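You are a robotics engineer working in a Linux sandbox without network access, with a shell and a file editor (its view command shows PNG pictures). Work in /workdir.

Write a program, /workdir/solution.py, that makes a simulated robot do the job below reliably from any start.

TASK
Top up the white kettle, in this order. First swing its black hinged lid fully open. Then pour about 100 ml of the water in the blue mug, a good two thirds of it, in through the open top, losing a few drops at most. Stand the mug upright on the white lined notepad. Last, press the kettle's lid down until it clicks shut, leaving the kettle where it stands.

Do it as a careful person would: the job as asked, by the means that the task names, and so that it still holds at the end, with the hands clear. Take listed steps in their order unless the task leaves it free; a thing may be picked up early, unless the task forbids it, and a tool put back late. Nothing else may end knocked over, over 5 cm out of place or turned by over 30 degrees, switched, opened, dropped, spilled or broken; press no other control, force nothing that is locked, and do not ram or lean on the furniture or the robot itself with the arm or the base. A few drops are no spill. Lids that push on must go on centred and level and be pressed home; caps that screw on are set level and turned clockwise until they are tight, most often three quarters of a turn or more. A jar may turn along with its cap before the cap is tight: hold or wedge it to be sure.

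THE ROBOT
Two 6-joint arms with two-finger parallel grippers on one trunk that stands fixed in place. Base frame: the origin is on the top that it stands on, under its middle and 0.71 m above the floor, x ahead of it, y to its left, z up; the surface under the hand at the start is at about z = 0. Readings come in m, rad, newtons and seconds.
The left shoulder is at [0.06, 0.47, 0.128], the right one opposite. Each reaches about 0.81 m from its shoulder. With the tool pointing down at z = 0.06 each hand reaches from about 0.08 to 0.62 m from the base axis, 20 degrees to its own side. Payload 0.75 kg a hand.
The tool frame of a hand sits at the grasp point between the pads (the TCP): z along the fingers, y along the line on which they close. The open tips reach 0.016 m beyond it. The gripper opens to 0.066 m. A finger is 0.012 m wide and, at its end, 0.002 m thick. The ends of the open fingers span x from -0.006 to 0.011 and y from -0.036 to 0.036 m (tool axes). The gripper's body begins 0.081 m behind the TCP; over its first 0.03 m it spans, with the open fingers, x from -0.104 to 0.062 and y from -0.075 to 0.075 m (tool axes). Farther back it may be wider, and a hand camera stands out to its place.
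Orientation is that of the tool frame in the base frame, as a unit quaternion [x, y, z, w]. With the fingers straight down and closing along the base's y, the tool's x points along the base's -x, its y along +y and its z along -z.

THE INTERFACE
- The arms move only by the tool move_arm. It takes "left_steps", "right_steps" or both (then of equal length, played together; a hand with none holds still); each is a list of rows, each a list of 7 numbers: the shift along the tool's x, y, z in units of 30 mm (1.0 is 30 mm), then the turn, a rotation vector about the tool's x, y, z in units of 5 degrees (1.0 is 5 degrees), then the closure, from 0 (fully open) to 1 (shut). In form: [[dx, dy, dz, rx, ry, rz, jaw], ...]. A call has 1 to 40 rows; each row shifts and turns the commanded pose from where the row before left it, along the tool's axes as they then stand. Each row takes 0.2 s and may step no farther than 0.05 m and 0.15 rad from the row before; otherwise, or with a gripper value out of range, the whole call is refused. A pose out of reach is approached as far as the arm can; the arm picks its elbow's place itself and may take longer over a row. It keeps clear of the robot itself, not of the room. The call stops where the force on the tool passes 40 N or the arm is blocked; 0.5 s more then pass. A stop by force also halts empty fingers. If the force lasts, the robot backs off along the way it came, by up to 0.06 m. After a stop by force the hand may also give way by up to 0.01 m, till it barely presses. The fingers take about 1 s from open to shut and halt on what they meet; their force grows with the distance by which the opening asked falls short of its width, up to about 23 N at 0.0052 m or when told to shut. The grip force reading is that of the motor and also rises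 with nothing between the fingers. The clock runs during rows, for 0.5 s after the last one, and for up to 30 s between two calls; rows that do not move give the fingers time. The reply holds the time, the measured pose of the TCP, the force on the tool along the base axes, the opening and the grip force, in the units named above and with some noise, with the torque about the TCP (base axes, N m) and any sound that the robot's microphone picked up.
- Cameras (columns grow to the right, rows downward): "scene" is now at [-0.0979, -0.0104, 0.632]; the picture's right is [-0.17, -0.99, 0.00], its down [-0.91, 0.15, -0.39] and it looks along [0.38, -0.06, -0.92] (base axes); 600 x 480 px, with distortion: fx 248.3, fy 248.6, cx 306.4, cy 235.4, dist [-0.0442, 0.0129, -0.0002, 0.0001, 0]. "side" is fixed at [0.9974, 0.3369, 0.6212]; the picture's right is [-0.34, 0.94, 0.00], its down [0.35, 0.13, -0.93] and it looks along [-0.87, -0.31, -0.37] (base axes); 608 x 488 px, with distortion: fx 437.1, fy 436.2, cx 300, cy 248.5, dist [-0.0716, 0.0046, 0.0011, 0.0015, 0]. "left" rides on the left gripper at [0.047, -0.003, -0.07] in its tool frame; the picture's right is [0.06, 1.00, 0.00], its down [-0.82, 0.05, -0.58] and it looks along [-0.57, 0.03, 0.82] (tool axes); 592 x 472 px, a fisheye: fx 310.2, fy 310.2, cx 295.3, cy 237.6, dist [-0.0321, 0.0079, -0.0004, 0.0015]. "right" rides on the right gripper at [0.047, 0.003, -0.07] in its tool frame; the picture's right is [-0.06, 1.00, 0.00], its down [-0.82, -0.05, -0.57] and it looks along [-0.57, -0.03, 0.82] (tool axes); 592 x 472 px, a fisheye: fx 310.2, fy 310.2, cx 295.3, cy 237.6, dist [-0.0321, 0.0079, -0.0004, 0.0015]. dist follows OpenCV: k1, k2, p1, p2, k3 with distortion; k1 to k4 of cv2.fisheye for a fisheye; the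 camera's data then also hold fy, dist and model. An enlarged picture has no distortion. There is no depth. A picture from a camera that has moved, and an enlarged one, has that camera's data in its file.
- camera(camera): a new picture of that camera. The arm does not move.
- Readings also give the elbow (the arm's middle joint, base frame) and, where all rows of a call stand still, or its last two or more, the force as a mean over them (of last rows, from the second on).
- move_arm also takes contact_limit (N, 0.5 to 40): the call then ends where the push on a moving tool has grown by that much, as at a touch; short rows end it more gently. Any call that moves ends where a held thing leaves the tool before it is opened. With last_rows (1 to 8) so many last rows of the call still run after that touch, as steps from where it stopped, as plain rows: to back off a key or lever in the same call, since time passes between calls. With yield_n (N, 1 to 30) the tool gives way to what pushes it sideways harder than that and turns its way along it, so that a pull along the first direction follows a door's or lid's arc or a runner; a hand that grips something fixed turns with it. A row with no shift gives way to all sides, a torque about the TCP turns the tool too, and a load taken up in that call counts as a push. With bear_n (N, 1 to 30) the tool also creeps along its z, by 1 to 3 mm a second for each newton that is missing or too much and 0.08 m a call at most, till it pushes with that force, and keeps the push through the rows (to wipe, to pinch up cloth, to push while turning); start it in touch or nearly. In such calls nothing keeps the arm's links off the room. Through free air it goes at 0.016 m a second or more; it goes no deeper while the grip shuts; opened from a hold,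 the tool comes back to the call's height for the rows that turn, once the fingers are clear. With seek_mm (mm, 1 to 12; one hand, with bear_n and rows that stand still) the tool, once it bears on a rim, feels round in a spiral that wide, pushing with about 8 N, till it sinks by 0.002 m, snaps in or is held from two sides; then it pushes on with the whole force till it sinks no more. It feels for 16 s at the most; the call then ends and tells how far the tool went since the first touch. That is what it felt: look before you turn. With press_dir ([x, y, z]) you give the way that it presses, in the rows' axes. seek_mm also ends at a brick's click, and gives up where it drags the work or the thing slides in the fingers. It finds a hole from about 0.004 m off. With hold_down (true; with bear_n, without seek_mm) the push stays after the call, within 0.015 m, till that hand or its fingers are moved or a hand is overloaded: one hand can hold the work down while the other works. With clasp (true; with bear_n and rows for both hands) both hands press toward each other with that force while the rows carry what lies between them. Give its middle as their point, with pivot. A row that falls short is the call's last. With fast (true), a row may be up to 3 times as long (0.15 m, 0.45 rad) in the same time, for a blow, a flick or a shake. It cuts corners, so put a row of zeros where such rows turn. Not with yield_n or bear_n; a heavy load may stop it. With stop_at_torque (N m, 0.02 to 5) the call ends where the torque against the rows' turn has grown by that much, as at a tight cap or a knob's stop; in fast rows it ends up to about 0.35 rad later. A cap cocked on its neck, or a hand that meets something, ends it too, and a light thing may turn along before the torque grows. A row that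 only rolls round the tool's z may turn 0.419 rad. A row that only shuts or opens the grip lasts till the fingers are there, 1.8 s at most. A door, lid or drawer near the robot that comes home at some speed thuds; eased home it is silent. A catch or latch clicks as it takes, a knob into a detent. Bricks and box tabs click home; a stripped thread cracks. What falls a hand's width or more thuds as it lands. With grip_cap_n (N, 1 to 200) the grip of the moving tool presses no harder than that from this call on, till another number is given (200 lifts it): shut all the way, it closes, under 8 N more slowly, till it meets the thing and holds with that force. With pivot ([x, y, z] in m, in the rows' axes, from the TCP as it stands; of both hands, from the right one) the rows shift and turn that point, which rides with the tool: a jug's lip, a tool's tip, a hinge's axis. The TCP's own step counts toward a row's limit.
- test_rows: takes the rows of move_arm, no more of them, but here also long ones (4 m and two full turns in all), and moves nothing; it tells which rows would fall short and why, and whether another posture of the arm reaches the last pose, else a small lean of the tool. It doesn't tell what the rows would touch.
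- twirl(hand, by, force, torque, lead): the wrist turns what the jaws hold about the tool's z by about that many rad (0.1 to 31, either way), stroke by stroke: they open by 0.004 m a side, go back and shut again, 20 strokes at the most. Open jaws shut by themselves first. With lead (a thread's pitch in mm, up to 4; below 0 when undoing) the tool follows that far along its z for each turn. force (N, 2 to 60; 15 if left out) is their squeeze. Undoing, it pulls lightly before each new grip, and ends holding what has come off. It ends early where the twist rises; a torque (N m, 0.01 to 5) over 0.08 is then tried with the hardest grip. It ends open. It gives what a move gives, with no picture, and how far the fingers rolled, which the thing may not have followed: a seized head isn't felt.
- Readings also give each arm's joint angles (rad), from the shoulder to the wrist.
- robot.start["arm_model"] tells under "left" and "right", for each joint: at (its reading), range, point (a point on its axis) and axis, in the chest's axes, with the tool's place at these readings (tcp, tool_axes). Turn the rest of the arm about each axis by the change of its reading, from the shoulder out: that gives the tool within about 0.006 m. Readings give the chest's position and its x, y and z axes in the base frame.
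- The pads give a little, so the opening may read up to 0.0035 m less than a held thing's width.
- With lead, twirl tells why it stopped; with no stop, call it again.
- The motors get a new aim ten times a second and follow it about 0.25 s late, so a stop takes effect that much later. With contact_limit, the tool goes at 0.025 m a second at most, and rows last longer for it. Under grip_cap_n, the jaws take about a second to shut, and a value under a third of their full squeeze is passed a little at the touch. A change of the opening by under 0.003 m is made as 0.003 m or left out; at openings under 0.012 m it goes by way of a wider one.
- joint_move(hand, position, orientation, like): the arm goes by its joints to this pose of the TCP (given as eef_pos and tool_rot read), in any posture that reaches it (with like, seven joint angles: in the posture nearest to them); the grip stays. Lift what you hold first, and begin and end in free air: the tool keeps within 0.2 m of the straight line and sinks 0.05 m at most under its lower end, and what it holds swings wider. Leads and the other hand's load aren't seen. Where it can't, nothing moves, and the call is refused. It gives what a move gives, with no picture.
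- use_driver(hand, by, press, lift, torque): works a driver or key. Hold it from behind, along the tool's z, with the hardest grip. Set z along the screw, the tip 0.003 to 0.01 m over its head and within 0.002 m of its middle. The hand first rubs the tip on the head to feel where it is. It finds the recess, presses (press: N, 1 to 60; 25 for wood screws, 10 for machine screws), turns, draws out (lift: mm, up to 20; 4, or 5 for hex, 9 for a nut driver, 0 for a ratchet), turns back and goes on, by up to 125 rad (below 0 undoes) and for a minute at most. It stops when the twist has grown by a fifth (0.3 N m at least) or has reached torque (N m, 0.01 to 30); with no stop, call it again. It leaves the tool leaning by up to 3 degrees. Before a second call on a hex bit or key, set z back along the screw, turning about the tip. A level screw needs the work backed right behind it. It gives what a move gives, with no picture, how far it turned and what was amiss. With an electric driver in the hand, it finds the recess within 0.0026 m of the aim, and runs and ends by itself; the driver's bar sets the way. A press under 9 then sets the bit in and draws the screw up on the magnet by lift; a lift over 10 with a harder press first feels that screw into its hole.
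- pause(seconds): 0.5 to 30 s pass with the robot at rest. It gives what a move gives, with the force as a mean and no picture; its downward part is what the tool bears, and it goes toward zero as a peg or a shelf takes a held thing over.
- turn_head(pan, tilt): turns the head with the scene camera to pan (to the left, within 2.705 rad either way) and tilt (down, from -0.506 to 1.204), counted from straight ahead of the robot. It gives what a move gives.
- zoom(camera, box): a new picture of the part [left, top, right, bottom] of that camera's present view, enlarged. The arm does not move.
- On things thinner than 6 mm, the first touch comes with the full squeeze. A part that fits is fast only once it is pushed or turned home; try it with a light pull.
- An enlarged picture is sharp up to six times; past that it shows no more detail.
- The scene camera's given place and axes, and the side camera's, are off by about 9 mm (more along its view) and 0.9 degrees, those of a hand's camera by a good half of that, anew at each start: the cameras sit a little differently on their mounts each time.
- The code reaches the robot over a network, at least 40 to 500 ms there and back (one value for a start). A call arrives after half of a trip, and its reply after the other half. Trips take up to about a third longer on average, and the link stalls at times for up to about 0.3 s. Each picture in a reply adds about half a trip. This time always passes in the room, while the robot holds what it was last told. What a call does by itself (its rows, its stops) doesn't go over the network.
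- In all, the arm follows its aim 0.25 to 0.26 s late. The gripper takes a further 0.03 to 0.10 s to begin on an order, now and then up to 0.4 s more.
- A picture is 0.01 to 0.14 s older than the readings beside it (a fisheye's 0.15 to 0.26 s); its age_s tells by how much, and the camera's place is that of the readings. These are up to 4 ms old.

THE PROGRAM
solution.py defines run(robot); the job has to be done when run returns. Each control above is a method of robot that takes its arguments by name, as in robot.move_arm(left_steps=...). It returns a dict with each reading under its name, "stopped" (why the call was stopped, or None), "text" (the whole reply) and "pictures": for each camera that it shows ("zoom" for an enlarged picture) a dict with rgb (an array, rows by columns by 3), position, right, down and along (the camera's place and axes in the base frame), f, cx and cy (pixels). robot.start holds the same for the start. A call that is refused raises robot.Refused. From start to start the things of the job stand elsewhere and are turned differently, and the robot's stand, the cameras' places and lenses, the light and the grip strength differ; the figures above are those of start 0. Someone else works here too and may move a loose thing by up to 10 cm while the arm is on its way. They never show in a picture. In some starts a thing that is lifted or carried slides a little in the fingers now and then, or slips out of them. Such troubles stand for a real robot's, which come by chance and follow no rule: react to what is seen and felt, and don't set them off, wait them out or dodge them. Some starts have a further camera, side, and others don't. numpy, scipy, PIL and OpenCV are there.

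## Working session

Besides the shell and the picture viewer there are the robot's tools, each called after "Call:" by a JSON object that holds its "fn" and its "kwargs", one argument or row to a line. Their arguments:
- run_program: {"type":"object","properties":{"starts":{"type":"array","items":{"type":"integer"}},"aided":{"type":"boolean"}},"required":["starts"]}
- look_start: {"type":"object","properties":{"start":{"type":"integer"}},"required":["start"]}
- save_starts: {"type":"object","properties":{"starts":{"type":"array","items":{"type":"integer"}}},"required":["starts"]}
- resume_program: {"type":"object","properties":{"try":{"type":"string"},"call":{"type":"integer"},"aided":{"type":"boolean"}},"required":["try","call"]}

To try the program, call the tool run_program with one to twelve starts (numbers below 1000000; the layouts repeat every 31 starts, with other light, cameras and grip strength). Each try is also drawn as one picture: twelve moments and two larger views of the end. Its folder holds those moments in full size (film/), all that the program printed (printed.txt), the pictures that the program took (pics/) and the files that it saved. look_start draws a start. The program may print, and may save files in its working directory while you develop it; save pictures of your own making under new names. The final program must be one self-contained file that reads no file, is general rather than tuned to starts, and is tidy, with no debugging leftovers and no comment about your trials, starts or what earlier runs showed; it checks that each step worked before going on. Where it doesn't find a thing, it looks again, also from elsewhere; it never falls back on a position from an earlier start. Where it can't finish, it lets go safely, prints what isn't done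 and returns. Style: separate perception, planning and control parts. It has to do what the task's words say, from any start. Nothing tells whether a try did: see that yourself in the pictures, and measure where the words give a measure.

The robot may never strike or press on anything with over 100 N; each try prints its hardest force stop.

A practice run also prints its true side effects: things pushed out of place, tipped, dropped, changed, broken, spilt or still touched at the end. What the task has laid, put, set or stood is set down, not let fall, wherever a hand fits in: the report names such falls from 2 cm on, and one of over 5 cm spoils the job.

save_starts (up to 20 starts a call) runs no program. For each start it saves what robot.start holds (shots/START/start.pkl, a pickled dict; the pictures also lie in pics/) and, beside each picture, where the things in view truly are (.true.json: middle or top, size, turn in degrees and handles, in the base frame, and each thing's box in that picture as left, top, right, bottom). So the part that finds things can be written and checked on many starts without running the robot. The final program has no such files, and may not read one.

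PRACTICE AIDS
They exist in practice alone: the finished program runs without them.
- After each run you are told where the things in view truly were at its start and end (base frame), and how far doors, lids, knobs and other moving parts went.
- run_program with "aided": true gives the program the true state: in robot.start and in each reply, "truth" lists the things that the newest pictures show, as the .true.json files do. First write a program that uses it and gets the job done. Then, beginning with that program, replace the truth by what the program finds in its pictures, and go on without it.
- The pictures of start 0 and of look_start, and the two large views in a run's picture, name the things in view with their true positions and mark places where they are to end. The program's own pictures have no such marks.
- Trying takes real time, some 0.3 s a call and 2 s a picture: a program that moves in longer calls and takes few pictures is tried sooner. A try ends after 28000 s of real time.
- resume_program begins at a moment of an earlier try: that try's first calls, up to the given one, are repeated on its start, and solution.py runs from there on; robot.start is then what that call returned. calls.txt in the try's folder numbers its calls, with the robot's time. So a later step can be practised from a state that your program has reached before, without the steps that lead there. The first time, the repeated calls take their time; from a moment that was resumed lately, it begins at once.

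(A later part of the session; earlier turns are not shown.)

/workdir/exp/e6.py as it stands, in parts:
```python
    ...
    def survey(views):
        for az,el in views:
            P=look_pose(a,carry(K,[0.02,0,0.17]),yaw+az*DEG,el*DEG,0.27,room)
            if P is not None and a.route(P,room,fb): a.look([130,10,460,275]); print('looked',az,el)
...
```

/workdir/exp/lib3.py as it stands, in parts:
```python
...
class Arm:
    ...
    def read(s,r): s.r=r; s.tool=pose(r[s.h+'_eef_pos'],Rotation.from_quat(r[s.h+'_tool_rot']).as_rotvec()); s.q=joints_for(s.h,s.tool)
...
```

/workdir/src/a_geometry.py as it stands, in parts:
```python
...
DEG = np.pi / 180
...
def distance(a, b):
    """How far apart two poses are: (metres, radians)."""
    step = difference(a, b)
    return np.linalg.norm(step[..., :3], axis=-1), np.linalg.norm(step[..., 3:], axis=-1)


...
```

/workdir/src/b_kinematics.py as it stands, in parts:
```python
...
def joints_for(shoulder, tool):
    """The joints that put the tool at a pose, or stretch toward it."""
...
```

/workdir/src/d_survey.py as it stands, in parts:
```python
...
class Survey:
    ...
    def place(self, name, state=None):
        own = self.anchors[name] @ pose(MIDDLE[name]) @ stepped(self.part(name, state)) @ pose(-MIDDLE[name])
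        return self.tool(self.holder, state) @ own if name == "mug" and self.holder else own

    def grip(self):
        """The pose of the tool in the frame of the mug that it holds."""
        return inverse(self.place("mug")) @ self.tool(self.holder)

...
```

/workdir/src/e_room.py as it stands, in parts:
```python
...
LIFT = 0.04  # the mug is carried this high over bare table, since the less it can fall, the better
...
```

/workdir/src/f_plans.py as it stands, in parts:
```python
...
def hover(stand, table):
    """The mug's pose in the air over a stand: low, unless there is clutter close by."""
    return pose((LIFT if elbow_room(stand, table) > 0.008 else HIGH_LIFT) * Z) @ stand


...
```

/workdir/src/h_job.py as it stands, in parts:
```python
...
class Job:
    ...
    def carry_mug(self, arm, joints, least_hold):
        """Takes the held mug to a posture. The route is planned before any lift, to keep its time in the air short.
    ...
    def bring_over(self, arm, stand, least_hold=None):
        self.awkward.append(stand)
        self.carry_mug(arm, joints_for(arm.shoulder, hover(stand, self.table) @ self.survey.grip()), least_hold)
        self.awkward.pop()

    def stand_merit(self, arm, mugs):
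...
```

```bash
cd /workdir; cat -n src/h_job.py | sed -n 330,600p
```

```text
   330	        for height in np.arange(0.003, -0.02, -0.003):
   331	            arm.follow(pose(height * Z) @ goal, CREEPING, touching=True)
   332	            if arm.tool[2, 3] - goal[2, 3] - height > 0.0035:
   333	                break
   334	        else:
   335	            raise Hitch("the mug has found nothing to stand on")
   336	        self.check_grip(arm)
   337	        if tilt_of(survey.place("mug")) > 5 * DEG:
   338	            arm.slide(standing(survey.place("mug"), stand[2, 3]) @ survey.grip(), CREEPING, touching=True)
   339	        survey.leave_mug(stand[2, 3])
   340	        self.ways_out[arm.hand] = [backed_off(arm.tool)]
   341	        self.back_out(arm)
   342	        self.confirm("mug", arm.hand, "scene")
   343	
   344	    def off_pad(self, points):
   345	        return from_pad(carry(inverse(self.survey.place("pad")), points))
   346	
   347	    def on_bare_table(self, spots):
   348	        return (self.table.margin(spots) > 0.045) & (self.off_pad(spots) > MUG_RADIUS + 0.012)
   349	
   350	    def bare_stands(self, *arms):
   351	        """Poses for the mug on roomy spots of bare table that these arms reach, rather near it than far."""
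   352	        room = self.room("left", other_at_rest=True).but(mug=None, floor=None)
   353	        spots = spots_round(np.array([0.25, 0, 0]), 0.35, 0.025)
   354	        reach = np.max([radius_of(spots - arm.shoulder) for arm in arms], 0)
   355	        spots = spots[(reach < 0.58) & self.on_bare_table(spots)]
   356	        score = np.minimum(room.gaps(spots + 0.06 * Z), 0.11) + 0.5 * np.minimum(self.table.margin(spots), 0.09)
   357	        score -= 0.1 * radius_of(spots - self.survey.place("mug")[:3, 3])
   358	        stands = free_stands(spots[np.argsort(-score)[:20]], room, 0.02)
   359	        return stands[elbow_room(stands, self.table) > -0.005]
   360	
   361	    def haven(self, arm):
   362	        """Where the held mug is best set down: on the pad once it has been poured from, or else on bare table."""
   363	        table = self.bare_stands(arm), 0.0
   364	        for stands, liking in (table, self.pad_stands())[::-1 if self.poured_from else 1]:
   365	            score = self.stand_merit(arm, stands) + liking
   366	            if np.isfinite(score).any():
   367	                return stands[np.argmax(score)]
   368	        raise Hitch("there is no spot to stand the mug on")
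   369	
   370	    def refuge(self, arm):
   371	        """The nearest stand for the held mug, turned as it is, at which it can be taken again; or else a haven."""
   372	        mug, room = standing(self.survey.place("mug")), self.room(arm.hand)
   373	        spots = spots_round(mug[:3, 3], 0.2)
   374	        on_pad = self.poured_from & (self.off_pad(spots) < -MUG_RADIUS - 0.012)
   375	        spots = np.r_[spots[self.on_bare_table(spots)], spots[on_pad] + PAD_SIZE * Z]
   376	        stands = free_stands(spots, room, 0.02, bearing(mug[None, :3, 0]))
   377	        stands = stands[elbow_room(stands, self.table) > -0.005]
   378	        score = self.stand_merit(arm, stands) + standing_merit(arm.shoulder, stands, self.grip_taken, room)
   379	        score -= 100 * radius_of(stands[:, :3, 3] - mug[:3, 3])
   380	        return stands[np.argmax(score)] if np.isfinite(score).any() and not self.awkward else self.haven(arm)
   381	
   382	    def free_hands(self):
   383	        """Sets down a mug that is still held, as soon as may be."""
   384	        self.note_loss()
   385	        arm = self.arms.get(self.survey.holder)
   386	        if arm:
   387	            self.back_out(arm)
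   388	            stand = self.refuge(arm)
   389	            if distance(self.survey.place("mug"), stand)[0] > LIFT + 0.01:
   390	                self.bring_over(arm, stand)
   391	                self.check_grip(arm)
   392	            self.lower(arm, stand)
   393	
   394	    def pass_mug(self, giver, taker, rate):
   395	        """One arm stands the mug where the other has a grip on it that rate() likes."""
   396	        if not giver.holds_mug:
   397	            self.park(taker)
   398	            self.take_mug(giver, lambda: 0.0)
   399	        stands, room = self.bare_stands(giver, taker), self.room(taker.hand, other_at_rest=True)
   400	        score = (standing_merit(taker.shoulder, stands[:, None], self.grips, room) + rate()).max(1, initial=-np.inf)
   401	        score += self.stand_merit(giver, stands)
   402	        if not np.isfinite(score).any():
   403	            raise Hitch("there is no spot for the mug that both hands reach")
   404	        self.set_down(giver, lambda: stands[np.argmax(score)])
   405	
   406	    def fetch_mug(self, rate_for, prepare):
   407	        """Gets the mug into the hand that can best use it, by rate_for(arm), and returns that arm."""
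   408	        survey = self.survey
   409	        for self.grips in (PLUMB_GRIPS, np.r_[PLUMB_GRIPS, LEANING_GRIPS]):
   410	            rates = {hand: rate_for(arm) for hand, arm in self.arms.items()}
   411	            if np.isfinite(list(rates.values())).any():
   412	                break
   413	        else:
   414	            raise Hitch("neither arm reaches there with the mug")
   415	
   416	        def without_passing(hand):
   417	            shoulder, room = self.arms[hand].shoulder, self.room(hand, other_at_rest=True)
   418	            return (standing_merit(shoulder, survey.place("mug"), self.grips, room) + rates[hand]).max()
   419	
   420	        direct = {hand: -np.inf if survey.holder else without_passing(hand) for hand in HANDS}
   421	        hand = max(HANDS, key=lambda hand: max(direct[hand], rates[hand].max() + 1.5))
   422	        arm = self.arms[hand]
   423	        if not np.isfinite(direct[hand]):
   424	            self.pass_mug(self.arms[survey.holder or HANDS[hand == "left"]], arm, lambda: rates[hand])
   425	        prepare(self.use(arm))
   426	        self.take_mug(arm, lambda: rate_for(arm))
   427	        return arm
   428	
   429	    # ----- the pour -----
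   430	
   431	    def ready_tilt(self):
   432	        """A tilt at which nothing flows yet."""
   433	        return min(tilt_holding(self.water) - 7 * DEG, 50 * DEG)
   434	
   435	    def pour_plan(self, arm, grip):
   436	        return plan_pour(arm.shoulder, grip, self.room(arm.hand, other_at_rest=True), self.ready_tilt())
   437	
   438	    def gauge(self, arm):
   439	        """The ml in the held mug, which is first brought down if it is high in the air.
   440	
   441	        Where no waterline shows that agrees with how far the mug has been tipped, the reckoning so far stands."""
   442	        survey = self.survey
   443	        if survey.place("mug")[2, 3] > HIGH_LIFT + 0.02:
   444	            self.bring_over(arm, self.haven(arm))
   445	        for turn in (0, 20, -40):
   446	            if turn:
   447	                self.back_out(arm)
   448	                mug = survey.place("mug")
   449	                arm.slide(standing(mug, mug[2, 3]) @ spin(Z, turn * DEG) @ survey.grip(), SLOW)
   450	            water = water_seen(self.check_grip(arm), survey.place("mug"))
   451	            if water is not None and (water < self.water + 14 or not self.poured_from):
   452	                return water
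   453	        return self.water
   454	
   455	    def tip(self, arm, pour, last_tilt):
   456	        """Tips the mug over the kettle's mouth as far as last_tilt, and back."""
   457	        survey, ready = self.survey, self.ready_tilt()
   458	
   459	        def tool(tilt):
   460	            return pour.mug(survey.place("kettle"), tilt) @ survey.grip()
   461	
   462	        self.carry_mug(arm, plan_entry(arm.shoulder, tool(ready), self.room(arm.hand), arm.tool_balls()), FIRM)
   463	        self.see_lid(self.confirm("kettle", "scene", arm.hand))
   464	        if survey.lid < LID_OPEN:
   465	            raise Hitch("the lid is no longer open")
   466	        self.check_hold(arm, PASSABLE)
   467	        self.ways_out[arm.hand] = [arm.tool]
   468	        arm.slide(tool(ready), CREEPING)
   469	        arm.settle(tool(ready), within=0.003)
   470	        self.ways_out[arm.hand].insert(0, arm.tool)
   471	        self.poured_from, self.tipped_to = True, None
   472	        tilts = np.linspace(ready, last_tilt, 16)[1:]
   473	        arm.follow(tool(tilts), [DECISIVE if tilt < CLINGING_TILT else POURING for tilt in tilts])
   474	        arm.send(np.zeros((10, 6)))
   475	        self.check_grip(arm)
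   476	        self.tipped_to = tilt_of(survey.place("mug"))
   477	        self.water = min(self.water, water_below(MUG_HEIGHT, self.tipped_to - LAGGING_TILT))
   478	        arm.follow(tool(np.linspace(self.tipped_to, ready, 8)[1:]), SLOW)
   479	        arm.send(np.zeros((4, 6)))
   480	        self.back_out(arm)
   481	
   482	    def pour_water(self):
   483	        survey = self.survey
   484	
   485	        def study(arm):
   486	            scores, pours = zip(*[self.pour_plan(arm, grip) for grip in self.grips])
   487	            best = np.argmax(scores)
   488	            tilts = np.array([self.ready_tilt(), 70 * DEG])[len(self.vantages[arm.hand]) >= 2:]
   489	            self.study_kettle(arm, pours[best].mug(survey.place("kettle"), tilts) @ self.grips[best])
   490	
   491	        self.open_lid()
   492	        arm = self.arms.get(survey.holder)
   493	        if arm is None or not np.isfinite(self.pour_plan(arm, survey.grip())[0]):
   494	            self.confirm("pad", "scene")  # the mug may have to be stood beside it on the way
   495	            arm = self.fetch_mug(lambda arm: np.array([self.pour_plan(arm, grip)[0] for grip in self.grips]), study)
   496	        for _ in range(4):
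   497	            self.water = self.gauge(arm)
   498	            if not self.poured_from:
   499	                self.water_at_first = self.water
   500	            rest = max(self.water_at_first - WANTED, 15.0)
   501	            if self.water < rest + 8:
   502	                print(f"poured about {self.water_at_first - self.water:.0f} of {self.water_at_first:.0f} ml")
   503	                return
   504	            lag = LAGGING_TILT
   505	            if self.tipped_to is not None:
   506	                lag = np.clip(self.tipped_to - tilt_holding(self.water), 0, 8 * DEG)
   507	            score, pour = self.pour_plan(arm, survey.grip())
   508	            if not np.isfinite(score):
   509	                raise Hitch("the kettle's mouth is out of reach with this grip")
   510	            self.tip(arm, pour, tilt_holding(rest) + lag)
   511	        raise Hitch("too little water has left the mug")
   512	
   513	    # ----- the pad -----
   514	
   515	    def pad_stands(self):
   516	        spots = carry(self.survey.place("pad"), combinations([-0.03, 0, 0.03], [-0.012, 0, 0.012], [PAD_SIZE[2]]).T)
   517	        stands = free_stands(spots, self.room("right", other_at_rest=True).but(other=None), 0.015)
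   518	        return stands, -20 * radius_of(stands[:, :3, 3] - self.survey.place("pad")[:3, 3])
   519	
   520	    def mug_on_pad(self):
   521	        return not self.survey.holder and self.off_pad(self.survey.place("mug")[:3, 3]) < -0.036
   522	
   523	    def stand_mug(self):
   524	        survey = self.survey
   525	        self.confirm("pad", "scene")
   526	        if self.mug_on_pad():
   527	            return
   528	
   529	        def rate(arm):
   530	            stands, central = self.pad_stands()
   531	            room = self.room(arm.hand, other_at_rest=True)
   532	            return (standing_merit(arm.shoulder, stands, self.grips[:, None], room) + central).max(1, initial=-np.inf)
   533	
   534	        arm = self.arms.get(survey.holder)
   535	        if arm is None or not np.isfinite(self.stand_merit(arm, self.pad_stands()[0])).any():
   536	            arm = self.fetch_mug(rate, lambda arm: None)
   537	        stands, central = self.pad_stands()
   538	        on_pad = inverse(survey.place("pad")) @ stands[np.argmax(self.stand_merit(arm, stands) + central)]
   539	        self.set_down(arm, lambda: survey.place("pad") @ on_pad, lambda: self.confirm("pad", "scene", arm.hand))
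   540	        self.confirm("pad", arm.hand, "scene")
   541	        if not self.mug_on_pad():
   542	            raise Hitch("the mug does not stand on the pad")
   543	
   544	    # ----- the whole -----
   545	
   546	    def clear_away(self):
   547	        for arm in self.arms.values():
   548	            self.park(arm)
   549	
   550	    def finish(self):
   551	        """Takes the hands away, and makes sure that the work still holds."""
   552	        self.clear_away()
   553	        self.take_stock()
   554	        self.check_lid()
   555	        self.stand_mug()
   556	        self.shut_lid()
   557	        self.clear_away()
   558	
   559	    def let_go(self):
   560	        self.free_hands()
   561	        self.clear_away()
   562	
   563	
   564	def attempt(job, step, tries=6):
   565	    """Runs a step, taking stock anew after each hitch. Tells whether it got done."""
   566	    hitches = []
   567	    while len(hitches) < tries and sum(isinstance(hitch, Lost) for hitch in hitches) < 2:
   568	        try:
   569	            if hitches:
   570	                job.take_stock()
   571	            step()
   572	            return True
   573	        except job.mishaps as hitch:
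   574	            print(f"{step.__name__}: {hitch}")
   575	            hitches.append(hitch)
   576	    return False
   577	
   578	
   579	def run(robot):
   580	    job = Job(robot)
   581	    steps = [("find the things", job.take_stock), ("open the lid", job.open_lid),
   582	             ("pour the water", job.pour_water), ("stand the mug on the pad", job.stand_mug),
   583	             ("shut the lid", job.shut_lid), ("check the work", job.finish)]
   584	    while steps and attempt(job, steps[0][1]):
   585	        steps.pop(0)
   586	    if steps:
   587	        attempt(job, job.let_go, tries=2)
   588	    print("Not done: " + ", ".join(name for name, _ in steps) if steps else "All steps are done.")
   589	    if job.dropped:
   590	        print("The mug slipped out of the fingers on the way, so water may have been spilt.")
```

```bash
cd /workdir; cat src/f_plans.py src/g_control.py
```

```text
# =====================================================================================
# Planning: where to look from, how to swing the lid, and how to hold, tip and stand the mug
# =====================================================================================

PLUMB = spin(Y, np.pi)  # turns a frame's z downward
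AJAR = 0.04  # the fingers' gap on the way to a grip
KNOB_CONTACT = np.array([0.0045, 0, 0.009])  # where the pads meet the knob, in the tool's frame
STAND_OFF = 0.07
HIGH_LIFT = CLUTTER_TOP + 0.035
PINCH = 0.042  # how far the fingers reach down the mug's wall: deep, but clear of the water
LOOK_AXIS = unit(np.array([0, -0.3, 1]))  # a hand camera's line of sight that passes over its fingers


def backed_off(tool, way=STAND_OFF):
    return tool @ pose(-np.asarray(way)[..., None] * Z)


def merit(value, least, ample):
    """1 for an ample margin, falling to 0 at the least one; under that, minus infinity."""
    return np.where(value >= least, np.sqrt(np.clip((value - least) / (ample - least), 0, 1)), -np.inf)


def combinations(*choices):
    return np.array([grid.ravel() for grid in np.meshgrid(*choices, indexing="ij")])


def spots_round(centre, radius, step=0.015):
    line = np.arange(-(radius // step), radius // step + 1) * step
    offsets = combinations(line, line, [0]).T
    return centre + offsets[radius_of(offsets) <= radius]


def path_merit(shoulder, tools, room, fingers, finger_room=None):
    """Rates paths of tool poses (the last stacking axis) for the joints' freedom and the arm's clearance."""
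    joints = joints_along(shoulder, tools)
    score = merit(freedom(joints).min(-1), 0.02, 0.3)
    able = np.isfinite(score)
    score[able] += merit(room.clearance(arm_balls(shoulder, joints[able], fingers[:0])).min(-1), 0.012, 0.03)
    score[able] += 0.3 * merit((finger_room or room).clearance(carry_balls(tools[able], fingers)).min(-1), 0.002, 0.012)
    return score


def vantage(shoulder, mount, target, posture, room, shun=()):
    """Joints near a posture from which the hand's camera has a good view of a point, or None.

    shun lists earlier vantages: a wrist bent otherwise tells more about the joints' offsets."""
    joints = posture + DICE.normal(size=(60000, 6)) * [0.25, 0.35, 0.45, 0.6, 0.6, 1.3]
    joints = joints[freedom(joints) > 0.1]
    cameras = tool_at(shoulder, joints) @ mount
    local = carry(inverse(cameras), target)
    away = np.linalg.norm(local, axis=1)
    good = (away > 0.19) & (away < 0.3) & (unit(local) @ LOOK_AXIS > 0.96) & (cameras[:, 2, 3] - target[2] > 0.6 * away)
    joints = joints[good][room.clearance(arm_balls(shoulder, joints[good], finger_balls(OPEN))) > 0.05]
    if not len(joints):
        return None
    cost = np.linalg.norm((joints - posture) * [1, 1, 1, 0.7, 0.7, 0.3], axis=1)
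    for other in shun:
        cost -= 1.5 * np.minimum(np.linalg.norm((joints - other)[:, 3:] * [1, 1, 0.5], axis=1), 1.0)
    return joints[np.argmin(cost)]


class Swing:
    """A way to hold the lid's knob: a bearing round it, and the tool's lean with the lid shut and open."""

    def __init__(self, turn, shut_lean, open_lean):
        self.turn, self.shut_lean, self.open_lean = turn, shut_lean, open_lean

    def tool(self, kettle, angle):
        lean = self.shut_lean + (self.open_lean - self.shut_lean) * angle / LID_OPEN
        return kettle @ lid_at(angle) @ pose(KNOB) @ spin(Z, self.turn) @ spin(Y, lean) @ PLUMB @ pose(-KNOB_CONTACT)


def plan_swing(shoulder, room):
    """The score of one arm's best swing of the lid, and that swing."""
    leans = np.arange(-90, 91, 10) * DEG
    choices = combinations(all_round(24), leans, leans)
    turn, shut, opened = choices = choices[:, np.abs(choices[1] - choices[2]) < 51 * DEG]
    angles = np.array([0, 0, 0.25, 0.5, 0.75, 1, 1]) * LID_OPEN
    stand_offs = np.array([1, 0, 0, 0, 0, 0, 1]) * STAND_OFF
    tools = backed_off(Swing(*choices[..., None]).tool(room.kettle, angles), stand_offs)
    score = path_merit(shoulder, tools, room.but(lid=angles), finger_balls(AJAR))
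    steepest = np.maximum(np.abs(opened), np.abs(shut))
    score -= 0.3 * np.abs(opened - shut) + 0.4 * steepest**2 + 0.2 * np.abs(np.sin(turn))
    best = np.argmax(score)
    return score[best], Swing(*choices[:, best])


def rim_grip(side, flip, lean):
    """The tool's pose, in the mug's frame, that pinches its wall from above at this bearing, leaning along it."""
    middle = spin(Z, side) @ pose([0.0365, 0, MUG_HEIGHT - PINCH / 2])
    return middle @ spin(Z, flip * np.pi / 2) @ PLUMB @ spin(Y, lean) @ pose([-0.005, 0, PINCH / 2 - 0.016])


# All grips are clear of the handle. A leaning one reaches farther, but holds the mug less steadily.
PLUMB_GRIPS, LEANING_GRIPS = (rim_grip(*combinations(np.arange(50, 311, 20) * DEG, [1, -1], [lean]))
                              for lean in (0, 15 * DEG))


def hold_left(grip, taken):
    """What share of their reach down the mug's wall the fingers have kept; none, if the mug has swung in them."""
    return (MUG_HEIGHT - carry(grip, 0.016 * Z)[2]) / PINCH * (tilt_of(inverse(taken) @ grip) < 15 * DEG)


def held_balls(grip):
    return np.r_[finger_balls(0.004), carry_balls(inverse(grip), WHOLE_MUG_BALLS)]


def standing_merit(shoulder, mugs, grips, room):
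    """Rates grips for taking or leaving a mug that stands at a pose; both may be stacks. Plumb grips come first."""
    tools = pose(np.array([0, LIFT, HIGH_LIFT])[:, None] * Z) @ (mugs @ grips)[..., None, :, :]
    room = room.but(mug=None)
    score = path_merit(shoulder, tools, room, finger_balls(AJAR), room.but(floor=None)) - 2.5 * tilt_of(grips @ PLUMB)
    return score + merit(room.but(floor=None).clearance(carry_balls(mugs, WHOLE_MUG_BALLS)), -1, 0.03)


def elbow_room(mugs, table):
    """How far standing mugs are from the clutter on the table."""
    return (table.margin(carry(mugs, WHOLE_MUG_BALLS[:, :3])) - WHOLE_MUG_BALLS[:, 3]).min(-1)


def hover(stand, table):
    """The mug's pose in the air over a stand: low, unless there is clutter close by."""
    return pose((LIFT if elbow_room(stand, table) > 0.008 else HIGH_LIFT) * Z) @ stand


def free_stands(spots, room, margin, turns=all_round(18)):
    """The mug's poses on these spots, with these turns, that leave a margin round it."""
    mugs = pose(spots[:, None], turns[:, None] * Z).reshape(-1, 4, 4)
    return mugs[room.but(mug=None, floor=None).clearance(carry_balls(mugs, WHOLE_MUG_BALLS)) > margin]


class Pour:
    """A way to tip the mug: over which bearing of its rim, and toward which bearing of the kettle.

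    The lip stays short of the mouth's middle, and aside from the standing lid."""

    def __init__(self, lip, way, short, aside):
        self.lip, self.way, self.short, self.aside = lip, way, np.asarray(short), np.asarray(aside)

    def mug(self, kettle, tilt):
        """The mug's pose at a tilt, with its wall just clear of the kettle's rim."""
        over_rim = 0.018 / np.sin(tilt) + (0.058 - self.short) / np.tan(tilt)
        height = KETTLE_HEIGHT + np.minimum(over_rim, MUG_HEIGHT * np.cos(tilt) + 0.018)
        lip = height[..., None] * Z - self.short[..., None] * heading(self.way) - self.aside[..., None] * X
        upright = pose([-MUG_RADIUS, 0, -MUG_HEIGHT]) @ spin(Z, -self.lip)
        return kettle @ pose(lip) @ spin(Z, self.way) @ spin(Y, tilt) @ upright


def plan_pour(shoulder, grip, room, first_tilt):
    """The score of the best pour with this grip, and that pour. The lip lies well away from the fingers."""
    ways = np.r_[np.arange(70, 111, 10), np.arange(250, 291, 10)] * DEG
    askew, way, short, aside = combinations(np.arange(-90, 91, 15) * DEG, ways, [0.012, 0, -0.01], [0.012, 0.02])
    choices = np.array([bearing(grip[:3, 3]) + np.pi + askew, way, short, aside])
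    mugs = Pour(*choices[..., None]).mug(room.kettle, np.linspace(first_tilt, 78 * DEG, 4))
    room = room.but(mug=None)
    score = path_merit(shoulder, mugs @ grip, room, finger_balls(0.004))
    able = np.isfinite(score)
    score[able] += merit(room.clearance(carry_balls(mugs[able], MUG_BALLS)).min(-1), 0.008, 0.018)
    score[able] += 0.5 * merit(room.clearance(carry_balls(mugs[able], MUG_HANDLE_BALLS)).min(-1), 0.012, 0.03)
    landing = (0.008 - short[:, None]) * heading(way) - aside[:, None] * X
    score += 0.5 * np.cos(askew) - 30 * radius_of(landing)
    best = np.argmax(score)
    return score[best], Pour(*choices[:, best])


def plan_entry(shoulder, tool, room, tool_balls):
    """Joints a little off a tight pose, with more room round them, from which it is reached in a line."""
    shifts = combinations(*[np.linspace(-0.045, 0.045, 7)] * 2, [0, 0.015, 0.03]).T
    joints = joints_along(shoulder, pose(np.linspace(0, 1, 5)[:, None] * shifts[:, None]) @ tool)
    clear = room.clearance(arm_balls(shoulder, joints, tool_balls))
    sound = (clear.min(1) > clear[:, 0] - 0.002) & (freedom(joints).min(1) >= np.minimum(freedom(joints[:, 0]), 0.08))
    score = np.minimum(clear[:, -1], 0.04) - 0.15 * np.linalg.norm(shifts, axis=1)
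    return joints[np.argmax(np.where(sound, score, -1)), -1]


# =====================================================================================
# Control: the arms and the cameras
# =====================================================================================

REST = np.array([0, -0.335, 1.587, 0, 1.9, 0])
# Each joint sags with the levers (m) of the hand and of the mug, and trails its aim by a friction that grows with them.
HAND_SAG, MUG_SAG = np.array([[0, 2.63, 1.5, 4.25, 1.22, 0], [0, 1.14, 0.41, 2.93, 2.11, 0]]) * DEG
FRICTION, LOAD_FRICTION = np.array([[0.13, 0.30, 0.31, 0.12, 0.09, 0.17], [0, 1.54, 0.28, 1.43, 1.19, 0]]) * DEG
BRISK, CARRYING, SLOW, CREEPING = (0.03, 0.12), (0.016, 0.07), (0.01, 0.05), (0.004, 0.025)  # m and rad a row


class Hitch(Exception):
    """A step has gone otherwise than planned."""


class Lost(Hitch):
    """A thing has been sought from all sides, in vain."""


class Arm:
    """Moves one arm along paths of its true joint angles, making up for friction and sag."""

    def __init__(self, robot, survey, hand):
        self.robot, self.survey, self.hand = robot, survey, hand
        self.gap = OPEN
        self.take_over()

    shoulder = property(lambda self: self.survey.shoulder(self.hand))
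    read = property(lambda self: self.survey.read[self.hand])
    joints = property(lambda self: self.survey.joints(self.hand))
    tool = property(lambda self: self.survey.tool(self.hand))
    holds_mug = property(lambda self: self.survey.holder == self.hand)

    def take_over(self):
        """Starts afresh from where the arm is; so does the robot after a stop."""
        self.aim = tool_at(SHOULDER[self.hand], self.read - self.slack(self.joints)[0])
        self.push, self.trim, self.arrivals = np.zeros(6), np.zeros(6), 0

    def tool_balls(self):
        return held_balls(self.survey.grip()) if self.holds_mug else finger_balls(self.gap)

    def send(self, rows, **options):
        rows = np.c_[rows, np.full(len(rows), 1 - self.gap / OPEN)]
        for first in range(0, len(rows), 40):
            try:
                reply = self.robot.move_arm(**{self.hand + "_steps": rows[first:first + 40].tolist()}, **options)
            except self.robot.Refused:
                self.take_over()
                raise
            self.survey.take_readings(reply)
            if reply["stopped"]:
                self.take_over()
                raise Hitch(f"the {self.hand} arm was stopped: {reply['stopped']}")

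    def slack(self, joints):
        """By how much each joint sags, and by how much it trails its aim, in these postures."""
        tools = tool_at(self.shoulder, joints[..., None, :] + 1e-4 * np.eye(7, 6))
        heights = carry(tools, [-0.12 * Z, 0.03 * Z])[..., 2]
        hand, mug = np.moveaxis(heights[..., 6:, :] - heights[..., :6, :], -1, 0) / 1e-4
        mug = mug * self.holds_mug
        return HAND_SAG * hand + MUG_SAG * mug, FRICTION + LOAD_FRICTION * np.abs(hand + 0.25 * mug)

    def leads(self, joints):
        """How far the aims must lead the joints along a path. The trim fades as a joint goes on or turns back."""
        sag, friction = self.slack(joints)
        leads = []
        for change, band in zip(np.diff(joints, axis=0, prepend=joints[:1]), friction):
            push = np.clip(self.push + change / (0.1 * DEG), -1, 1)
            self.trim = self.trim * np.exp(-np.abs(change) / (15 * DEG) - 0.4 * np.abs(push - self.push))
            self.push = push
            leads.append(band * push + self.trim)
        return leads - sag

    def move(self, waypoints, pace, touching=False):
        """Goes through joint waypoints. In free air, it learns from what it misses by."""
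        joints = between(np.r_[[self.joints], np.reshape(waypoints, (-1, 6))], 20)
        reads = joints - self.survey.part((self.hand, "joints"))
        aimed = reads + self.leads(joints)
        aims = paced(np.r_[[self.aim], tool_at(SHOULDER[self.hand], aimed)], pace)
        steps = inverse(aims[:-1]) @ aims[1:]
        self.aim = aims[-1]
        self.send(np.r_[np.c_[steps[:, :3, 3] / 0.03, turn_of(steps) / (5 * DEG)], np.zeros((1, 6))])
        miss = wrap(self.read - reads[-1])
        apart, turned = distance(self.tool, tool_at(self.shoulder, joints[-1]))
        if apart > 0.04 or turned > 0.2:
            raise Hitch(f"the {self.hand} arm did not get where it was sent")
        if not touching:
            self.arrivals += 1
            share = max(1 / (self.arrivals + 1), 0.2)
            self.aim = tool_at(SHOULDER[self.hand], aimed[-1] + share * miss)
            self.trim = np.clip(self.trim - (1 - share) * miss * np.abs(self.push), -0.7 * DEG, 0.7 * DEG)

    def follow(self, tools, pace, touching=False):
        """Goes through tool poses that lie close together."""
        joints = np.unwrap(np.r_[[self.joints], joints_for(self.shoulder, np.reshape(tools, (-1, 4, 4)))], axis=0)[1:]
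        if freedom(joints).min() < min(-0.15, freedom(self.joints)):
            raise Hitch(f"the way is out of the {self.hand} arm's reach")
        self.move(joints, pace, touching)

    def slide(self, tool, pace, touching=False):
        """Goes to a tool pose in a straight line."""
        self.follow(nudged(self.tool, np.linspace(0, 1, 7)[1:, None] * difference(self.tool, tool)), pace, touching)

    def settle(self, tool, within=0.002):
        for _ in range(4):
            apart, turned = distance(self.tool, tool)
            if apart < within and turned < 0.5 * DEG:
                return
            self.follow(tool, SLOW)

    def route(self, start, goal, room):
        """Joint waypoints between two postures, round the obstacles."""
        grip = self.survey.grip() if self.holds_mug else None
        route = plan_route(self.shoulder, start, goal, room, self.tool_balls(), grip)
        if route is None:
            raise Hitch(f"the {self.hand} arm has no free route")
        return route[1:]

    def travel(self, joints, room):
        self.move(self.route(self.joints, joints, room), CARRYING if self.holds_mug else BRISK)

    def set_fingers(self, gap, force=200):
        """Opens or shuts the fingers, and returns the gap at which they stop."""
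        self.gap = gap
        self.send(np.zeros((3, 6)), grip_cap_n=force)
        return self.survey.gap[self.hand]


def paced(poses, pace):
    """Poses a row apart along a dense path. Several paces hold for equal shares of its poses."""
    steps, paces = difference(poses[:-1], poses[1:]), np.reshape(pace, (-1, 2))
    paces = paces[np.arange(len(steps)) * len(paces) // len(steps)]
    marks = np.r_[0, np.cumsum((np.linalg.norm(steps.reshape(-1, 2, 3), axis=2) / paces).max(1) + 1e-9)]
    places = np.interp(np.linspace(0, marks[-1], int(marks[-1]) + 2), marks, np.arange(len(poses)))
    legs = np.minimum(places.astype(int), len(steps) - 1)
    return np.array([nudged(poses[leg], (place - leg) * steps[leg]) for leg, place in zip(legs, places)])


class Eyes:
    """Takes pictures and wraps them for the survey."""

    def __init__(self, robot, survey):
        self.robot, self.survey = robot, survey
        self.lens = survey.view("scene", robot.start["pictures"]["scene"])

    def look(self, camera):
        view = self.survey.view(camera, self.robot.camera(camera=camera)["pictures"][camera])
        if camera == "scene":
            self.lens = view
        return view

    def aim_head(self, pan, tilt):
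        self.robot.turn_head(pan=pan, tilt=tilt)
        return self.look("scene")

    def close_up(self, name):
        """An enlarged picture of a thing from the scene camera."""
        self.lens.pose = self.lens.camera(self.survey.state)
        middle = carry(self.survey.place(name), MIDDLE[name] * 0.8)
        half = self.lens.focal[0] * (0.1 if name == "mug" else 0.19) / np.linalg.norm(middle - self.lens.eye) + 15
        centre = np.clip(self.lens.project(middle), half, self.lens.size - 1 - half)
        reply = self.robot.zoom(camera="scene", box=np.r_[centre - half, centre + half].round(1).tolist())
        return self.survey.view("scene", reply["pictures"]["zoom"])
```

```bash
cd /workdir; cat exp/t_haven.py exp/inject2.py exp/devhook.py; cat src/e_room.py
```

```text
"""Offline: whole job, with the model's mug slid 28 mm at one of the checks; reports the refuge and the way to it."""
import sys; ARG2=sys.argv[1:]; sys.argv=sys.argv[:1]
exec(open('exp/off_rand.py').read())
FakeJob.dropped=False
_lo=FakeJob.lower
def lo(s,arm,stand):
    s.note+=f" [{s.off_pad(stand[:3,3])*1000:.0f}]"; _lo(s,arm,stand)
FakeJob.lower=lo
_fh=FakeJob.free_hands
def fh(s):
    if not s.survey.holder: return
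    m=s.survey.place('mug'); h,l=s.high,s.low; t=time.process_time(); st=s.refuge(s.arms[s.survey.holder]); t=time.process_time()-t; _fh(s)
    s.note+=f" REF(z{m[2,3]*1000:.0f} d{radius_of(st[:3,3]-m[:3,3])*1000:.0f} turn{distance(st,standing(m))[1]/DEG:.0f} high{s.high-h:.1f} cpu{t:.1f})"
FakeJob.free_hands=fh
_ch=FakeJob.check_hold
def ch(s,arm,least):
    names=[sys._getframe(k).f_code.co_name for k in (1,2)]
    kind='kettle' if names[0]=='tip' else 'rise' if names[1]=='tip' else 'after' if s.poured else 'pass'
    s.count=getattr(s,'count',{}); s.count[kind]=s.count.get(kind,0)+1
    if kind==KIND and s.count[kind]==(2 if kind=='rise' else 1): s.survey.anchors['mug']=pose(0.028*Z)@s.survey.anchors['mug']
    _ch(s,arm,least)
FakeJob.check_hold=ch
def retry(name):
    f=getattr(FakeJob,name)
    def g(s):
        try: f(s)
        except Hitch as h:
            if 'slid' not in str(h): raise
            f(s)
    g.__name__=name; setattr(FakeJob,name,g)
retry('pour_water'); retry('stand_mug')
KIND=ARG2[1]
for s in [s for s in STARTS if s<31][int(ARG2[0])::2]: trial(layout(s),s)

# ---------------- fault injection (development only): my own check is told once that the hold is poor ----------------
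_hw=holds_well; _seen=[]; _tip=Job.tip; _in=[]
def _tip2(s,*a):
    _in.append(1)
    try: return _tip(s,*a)
    finally: _in.pop()
Job.tip=_tip2
def holds_well(g,t,share):
    if _in: _seen.append(share)
    fake=bool(_in) and len(_seen)==_WHICH[0]
    print('  holds_well',len(_seen),share,_hw(g,t,share),'FAKED POOR' if fake else '')
    return _hw(g,t,share) and not fake
_WHICH=[2]; _run3=run
def run(robot):
    c=[t for t in robot.start['truth'] if t['name']=='kettle'][0]['centre']
    _WHICH[0]=2 if (abs(c[0]-0.234)<0.002 or round(c[0]*1000)%2) else 3
    print('which',_WHICH[0]); _run3(robot)


# ---------------- development hook ----------------
import time as _time, pickle as _pickle
_print=print; _F=open('log.txt','w')
def print(*a):
    line=' '.join(str(x) for x in a); _F.write(line+'\n'); _F.flush()
    if not line.startswith((' ','==')): _print(line)
_LOG=[]; _T={}; _CLOCK=[0]; np.set_printoptions(suppress=True,linewidth=200)
def _fmt(d): return np.round(np.r_[d[:3]*1000,np.degrees(d[3:])],1)
class _Proxy:
    def __init__(s,r): s._r=r; s.start=r.start; s.Refused=r.Refused; s.n=0
    def __getattr__(s,k):
        def f(**kw):
            r=getattr(s._r,k)(**kw); s.n+=1; _CLOCK[0]=r.get('clock',_CLOCK[0]); _T['n']=s.n
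            if r.get('pictures'): _T['truth']={t['name']:t for t in r.get('truth') or []}; _T['pic']=list(r['pictures'].values())[0]
            if 'left_contact_force' in r: _T['force']={h:r[h+'_contact_force'] for h in HANDS}
            for l in r['text'].splitlines():
                if l.startswith('heard') or 'short' in l or 'stopped' in l: print('     !',s.n,l[:200])
            return r
        return f
def _wrap(cls,name,post):
    f=getattr(cls,name)
    def g(s,*a,**k):
        out=f(s,*a,**k); post(s,out,*a,**k); return out
    setattr(cls,name,g)
def _obs(S,ok,view,name):
    f=_T['fit']; T=_T.get('truth',{}); o=''; P=S.place(name)
    t=T.get({'pad':'scribble pad'}.get(name,name))
    if t:
        o=f"err {np.round((carry(P,{'mug':[0.019,0,0.0475],'kettle':[0.028,0,0.098],'pad':[0,0,0.005]}[name])-t['centre'])*1000,1)} tilt {tilt_of(P)/DEG:.1f}/{t['tilt']}"
        if name=='kettle' and 'kettle lid' in T: o+=f" yaw {wrap(bearing(P[:3,0])-t['yaw']*DEG)/DEG:.1f} lid {T['kettle lid']['now']} at {t['centre'][:2]} {t['yaw']}"
    if name=='mug' and S.holder: g=S.grip(); o+=f" grip r{radius_of(g[:3,3])*1000:.1f} z{g[2,3]*1000:.1f} lean{(np.pi-tilt_of(g))/DEG:.1f}"
    print(f"  {_T.get('n',0)} t{_CLOCK[0]:.0f} {view.name} {name} {'ok' if ok else 'NO'} {f.share:.2f} n{f.count} h{f.handle_share if f.handle_share is None else round(f.handle_share,2)} {o}")
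    _LOG.append(dict(n=_T.get('n',0),cam=view.name,name=name,ok=ok,pose=view.pose,place=P,fit=f.pose,lid=S.lid,hidden=np.packbits(view.hidden>0),pic={k:v for k,v in _T.get('pic',{}).items()},truth=T,holder=S.holder,gap=dict(S.gap)))
_wrap(Survey,'observe',_obs)
_wrap(Survey,'fit',lambda S,out,*a:_T.update(fit=out[0]))
def _mv(A,out,way,pace,touching=False):
    d=difference(tool_at(A.shoulder,np.reshape(way,(-1,6))[-1]),A.tool)
    if VERBOSE or np.linalg.norm(d[:3])>0.008: print(f"    {_T['n']} mv {A.hand[0]} {np.ravel(pace)[0]} {'T' if touching else ''} {_fmt(d)}")
_wrap(Arm,'move',_mv)
_MOVES=[]; _CK={}
def _mk_send(f):
    def g(A,rows,**o):
        aims=[A.aim]
        for r in rows[::-1]: aims.append(aims[-1]@inverse(pose(r[:3]*0.03,r[3:6]*5*DEG)))
        before=A.survey.read[A.hand].copy(); ok=False
        try: f(A,rows,**o); ok=True
        finally: _MOVES.append(dict(n=_T['n'],hand=A.hand,aims=joints_for(SHOULDER[A.hand],np.array(aims[::-1])),before=before,after=A.survey.read[A.hand].copy(),ok=ok,mug=A.holds_mug,gap=A.survey.gap[A.hand],touch=_T.get('touch',False),water=_T['job'].water,grip=A.survey.grip() if A.holds_mug else None,force=_T.get('force',{}).get(A.hand)))
    return g
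Arm.send=_mk_send(Arm.send)
def _mk_move(f):
    def g(A,way,pace,touching=False):
        _T['touch']=touching; return f(A,way,pace,touching)
    return g
Arm.move=_mk_move(Arm.move)
def _checkpoint(job,name):
    _CK[_T.get('n',0)]=copy.deepcopy(dict(name=name,survey={k:v for k,v in vars(job.survey).items() if k!='last'},arms={h:{k:v for k,v in vars(a).items() if k not in('robot','survey')} for h,a in job.arms.items()},job={k:v for k,v in vars(job).items() if k not in('survey','eyes','arms','table','mishaps')},table=vars(job.table)))
def _resume(robot,run,n):
    import glob
    ck=_pickle.load(open(glob.glob(f'/workdir/runs/{run}/ck.pkl')[0],'rb'))[n]; robot.n=n; _T['n']=n
    job=Job.__new__(Job); job.mishaps=(Hitch,robot.Refused); vars(job).update(ck['job']); job.survey=Survey.__new__(Survey); vars(job.survey).update(ck['survey']); job.arms={}; job.table=Table(); vars(job.table).update(ck['table'])
    for h,v in ck['arms'].items(): a=job.arms[h]=Arm.__new__(Arm); vars(a).update(v,robot=robot,survey=job.survey)
    job.eyes=Eyes.__new__(Eyes); vars(job.eyes).update(robot=robot,survey=job.survey); job.eyes.look('scene'); _T['job']=job
    return job
_wrap(Arm,'set_fingers',lambda A,out,*a,**k:print('    fingers',A.hand,a,out))
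for _n in ('water_seen','lid_angle_seen'):
    def _mk(f,n):
        def g(*a):
            o=f(*a); print('   ',n,o if n[0]=='w' or o is None else o/DEG); return o
        return g
    globals()[_n]=_mk(globals()[_n],_n)
def _announce(name):
    f=getattr(Job,name)
    def g(s,*a,**k):
        extra=''; _T['job']=s; _checkpoint(s,name)
        if name=='swing_lid': extra=str({k:round(v/DEG) for k,v in vars(a[1]).items()})
        if name=='tip': p=a[1]; extra=f'lip {wrap(p.lip)/DEG:.0f} askew {wrap(p.lip-bearing(s.survey.grip()[:3,3])-np.pi)/DEG:.0f} way {p.way/DEG:.0f} {p.short} {p.aside} to {a[2]/DEG:.1f}'
        print(f"== {name} @{_T.get('n',0)} {a[0].hand if a and isinstance(a[0],Arm) else ''} {extra} cpu {_time.process_time():.0f}"); o=f(s,*a,**k)
        if name=='tip': print('   reached',round(s.tipped_to/DEG,2),'holds',round(water_below(MUG_HEIGHT,s.tipped_to),1))
        return o
    g.__name__=name; setattr(Job,name,g)
for _n in 'take_stock open_lid pour_water stand_mug shut_lid take_mug pass_mug set_down tip swing_lid let_go carry_mug gauge free_hands lower'.split(): _announce(_n)
_run=run
VERBOSE=True
def run(robot):
    try: _run(_Proxy(robot))
    finally:
        print('clock',_CLOCK[0],'cpu',_time.process_time()); _pickle.dump(_LOG,open('log.pkl','wb')); _pickle.dump(_MOVES,open('moves.pkl','wb')); _pickle.dump(_CK,open('ck.pkl','wb'))
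# =====================================================================================
# Planning: the room's obstacles, and routes between them
# =====================================================================================

CLUTTER_TOP = 0.075  # small things on the table are lower than this
LIFT = 0.04  # the mug is carried this high over bare table, since the less it can fall, the better
JOINT_WEIGHTS = np.array([1, 1, 1, 0.4, 0.4, 0.3])  # how much each joint's turn adds to a route's length
DICE = np.random.default_rng(0)


class Room:
    """What an arm has to keep clear of. A thing that is None is left out.

    Everything under the floor counts as taken, save where a map of the table shows it bare."""

    def __init__(self, kettle=None, lid=None, mug=None, other=None, floor=CLUTTER_TOP, table=None):
        self.kettle, self.lid, self.mug, self.other, self.floor, self.table = kettle, lid, mug, other, floor, table

    def but(self, **changes):
        return Room(**{**vars(self), **changes})

    def gaps(self, p):
        """The signed distances of points from the nearest obstacle."""
        found = [from_robot(p), corner(0.68 - p[..., 0], p[..., 2] - 0.24)]
        if self.floor is not None and self.table is not None:
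            found += [p[..., 2], corner(self.table.margin(p), p[..., 2] - self.floor)]
        elif self.floor is not None:
            found.append(p[..., 2] - self.floor)
        if self.kettle is not None:
            local = carry(inverse(self.kettle), p)
            found += [from_kettle_body(local), from_kettle_handle(local), from_kettle_switch(local)]
            if self.lid is not None:
                found.append(from_lid(carry(inverse(lid_at(self.lid)), local)))
        if self.mug is not None:
            found.append(from_mug(carry(inverse(self.mug), p)))
        if self.other is not None:
            found += [from_rod(p, a, b) - radius for a, b, radius in self.other]
        return np.min(found, 0)

    def clearance(self, spheres):
        return (self.gaps(spheres[..., :3]) - spheres[..., 3]).min(-1)


def rods_of(shoulder, joints):
    """A coarse hull of an arm at rest."""
    upper, fore, tool = links(shoulder, joints)
    return [(fore[:3, 3], carry(tool, -HAND * Z), 0.05), (carry(tool, -0.14 * Z), carry(tool, -0.08 * Z), 0.125)]


def postures_round(shoulder, start, goal, count, rise, grip):
    """Random postures round the straight way between two, and above it. With a grip, half hold the mug low."""
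    tools = tool_at(shoulder, start + DICE.uniform(-0.2, 1.2, (count, 1)).clip(0, 1) * (goal - start))
    steps = DICE.uniform(0.1, 1, (count, 1)) * DICE.normal(size=(count, 6)) * [0.2, 0.2, 0.12, 0.3, 0.3, 0.5]
    steps[:, 2] += DICE.uniform(0, rise, count)
    tools = pose(tools[:, :3, 3] + steps[:, :3], steps[:, 3:]) @ pose(-tools[:, :3, 3]) @ tools
    if grip is not None:
        tools[::2] = standing(tools[::2] @ inverse(grip), LIFT + 0.002) @ grip
    return joints_for(shoulder, tools)


def exposure(mugs):
    """For how much of a way the mug is high in the air, in about the units of a route's length."""
    apart, turned = distance(mugs[..., :-1, :, :], mugs[..., 1:, :, :])
    high = np.clip((mugs[..., 1:, 2, 3] - LIFT - 0.01) / 0.04, 0, 1)
    return (np.maximum(apart / 0.04, turned / 0.175) * high).sum(-1)


def cheapest_route(legs, costs, size):
    """The nodes from the first to the second along these legs, or none at all."""
    free = np.isfinite(costs)
    graph = csr_matrix((costs[free], tuple(legs[free].T)), shape=(size, size))
    onward = dijkstra(graph, directed=False, indices=1, return_predecessors=True)[1]
    route = [0]
    while onward[route[-1]] >= 0:
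        route.append(onward[route[-1]])
    return np.array(route if route[-1] == 1 else [], int)


def plan_route(shoulder, start, goal, room, tool_balls, grip=None):
    """Joint waypoints from start to goal that keep well clear of the room, or None.

    Near its ends a route may be as tight as they are. A mug held by a grip stays low and nearly upright."""
    ends = np.array([start, goal])
    tight = room.clearance(arm_balls(shoulder, ends, tool_balls)) - 0.004
    least_freedom = min(0.0, freedom(ends).min() - 0.02)

    def mugs_at(joints):
        return tool_at(shoulder, joints) @ inverse(grip)

    def passable(joints, margin):
        away = np.linalg.norm(tool_at(shoulder, joints)[..., None, :3, 3] - tool_at(shoulder, ends)[:, :3, 3], axis=-1)
        needed = np.minimum((tight + 0.2 * away).min(-1), margin)
        clear = room.clearance(arm_balls(shoulder, joints, tool_balls)) >= needed
        level = grip is None or tilt_of(mugs_at(joints)) <= max(30 * DEG, tilt_of(mugs_at(ends)).max() + 0.02)
        return clear & level & (freedom(joints) >= least_freedom)

    def cost(legs, steps, margin):
        joints = between(legs, steps)
        length = 0.05 + np.linalg.norm((legs[:, 1] - legs[:, 0]) * JOINT_WEIGHTS, axis=1)
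        length += 0 if grip is None else exposure(mugs_at(joints))
        return np.where(passable(joints, margin).all(-1), length, np.inf)

    def route_among(nodes, margin):
        """Legs between near nodes are checked coarsely at first, and finely once a route would use them."""
        ranks = cdist(nodes * JOINT_WEIGHTS, nodes * JOINT_WEIGHTS).argsort(1).argsort(1)
        near = ranks <= np.where(np.arange(len(nodes)) < 2, len(nodes) // 2, 8)[:, None]
        legs = np.argwhere(np.triu(near | near.T, 1))
        costs = np.concatenate([cost(nodes[batch], 6, margin) for batch in np.array_split(legs, 1 + len(legs) // 300)])
        for _ in range(40):
            route = cheapest_route(legs, costs, len(nodes))
            if not len(route):
                break
            cuts = route[np.transpose(np.triu_indices(len(route), 1))]
            shorter = cheapest_route(cuts, cost(nodes[cuts], 30, margin - 0.003), len(nodes))
            if len(shorter):
                return nodes[shorter]
            used = np.isin(legs, route).all(1)
            costs[used] = cost(nodes[legs[used]], 30, margin)
        return None

    if passable(between(ends, 40), 0.032).all() and (grip is None or exposure(mugs_at(between(ends, 40))) < 1):
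        return ends
    for count, rise, margin in ((600, 0, 0.032), (2000, 0.25, 0.028), (3000, 0.25, 0.02)):
        nodes = postures_round(shoulder, start, goal, count, rise, grip)
        route = route_among(np.r_[ends, nodes[passable(nodes, margin + 0.005)]], margin)
        if route is not None:
            return route
    return None
```

```bash
cd /workdir; python - <<'E'
p='src/h_job.py'; s=open(p).read()
old='''        self.awkward.append(stand)
        self.carry_mug(arm, joints_for(arm.shoulder, hover(stand, self.table) @ self.survey.grip()), least_hold)
        self.awkward.pop()
'''
new='''        """Carries the held mug to just over a stand. One that it can't be taken to is shunned from then on."""
        try:
            self.carry_mug(arm, joints_for(arm.shoulder, hover(stand, self.table) @ self.survey.grip()), least_hold)
        except self.mishaps:
            if arm.holds_mug:
                self.awkward.append(stand)
            raise
'''
assert old in s; s=s.replace(old,new)
old='''            if distance(self.survey.place("mug"), stand)[0] > LIFT + 0.01:
'''
new='''            apart, turned = distance(self.survey.place("mug"), stand)
            if apart > LIFT + 0.01 or turned > 25 * DEG:
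'''
assert old in s; s=s.replace(old,new)
open(p,'w').write(s)
E
cat exp/off_rand.py | head -90; nproc
```

```text
import sys; ARG=sys.argv[1:]; sys.argv=sys.argv[:1]
exec(open('exp/offline.py').read())
def shifted(seed):
    rng=np.random.default_rng(seed); LS=[s for s in STARTS if s<31]; s=LS[seed%len(LS)]
    for _ in range(1000):
        L=layout(s); i=rng.choice([0,1,1,2]); d=heading(rng.uniform(0,7))*rng.uniform(0.04,0.1)
        L[i]=pose(d)@L[i]@spin(Z,rng.normal()*15*DEG); K,M,P=L
        padpts=carry(P,combinations(np.linspace(-.1,.1,9),np.linspace(-.07,.07,7),[0.005]).T)
        if Room(K,0,floor=None).clearance(carry_balls(M,np.r_[MUG_BALLS,MUG_HANDLE_BALLS]))>0.015 and Room(K,0,M,floor=None).gaps(padpts).min()>0.005 and from_robot(carry(K,0.05*Z))>0.12 and M[0,3]>-0.01: return L,f"{seed} L{s} {'KMP'[i]} {d[:2].round(2)}"
if ARG:
    for seed in range(*map(int,ARG)): trial(*shifted(seed))
2
```

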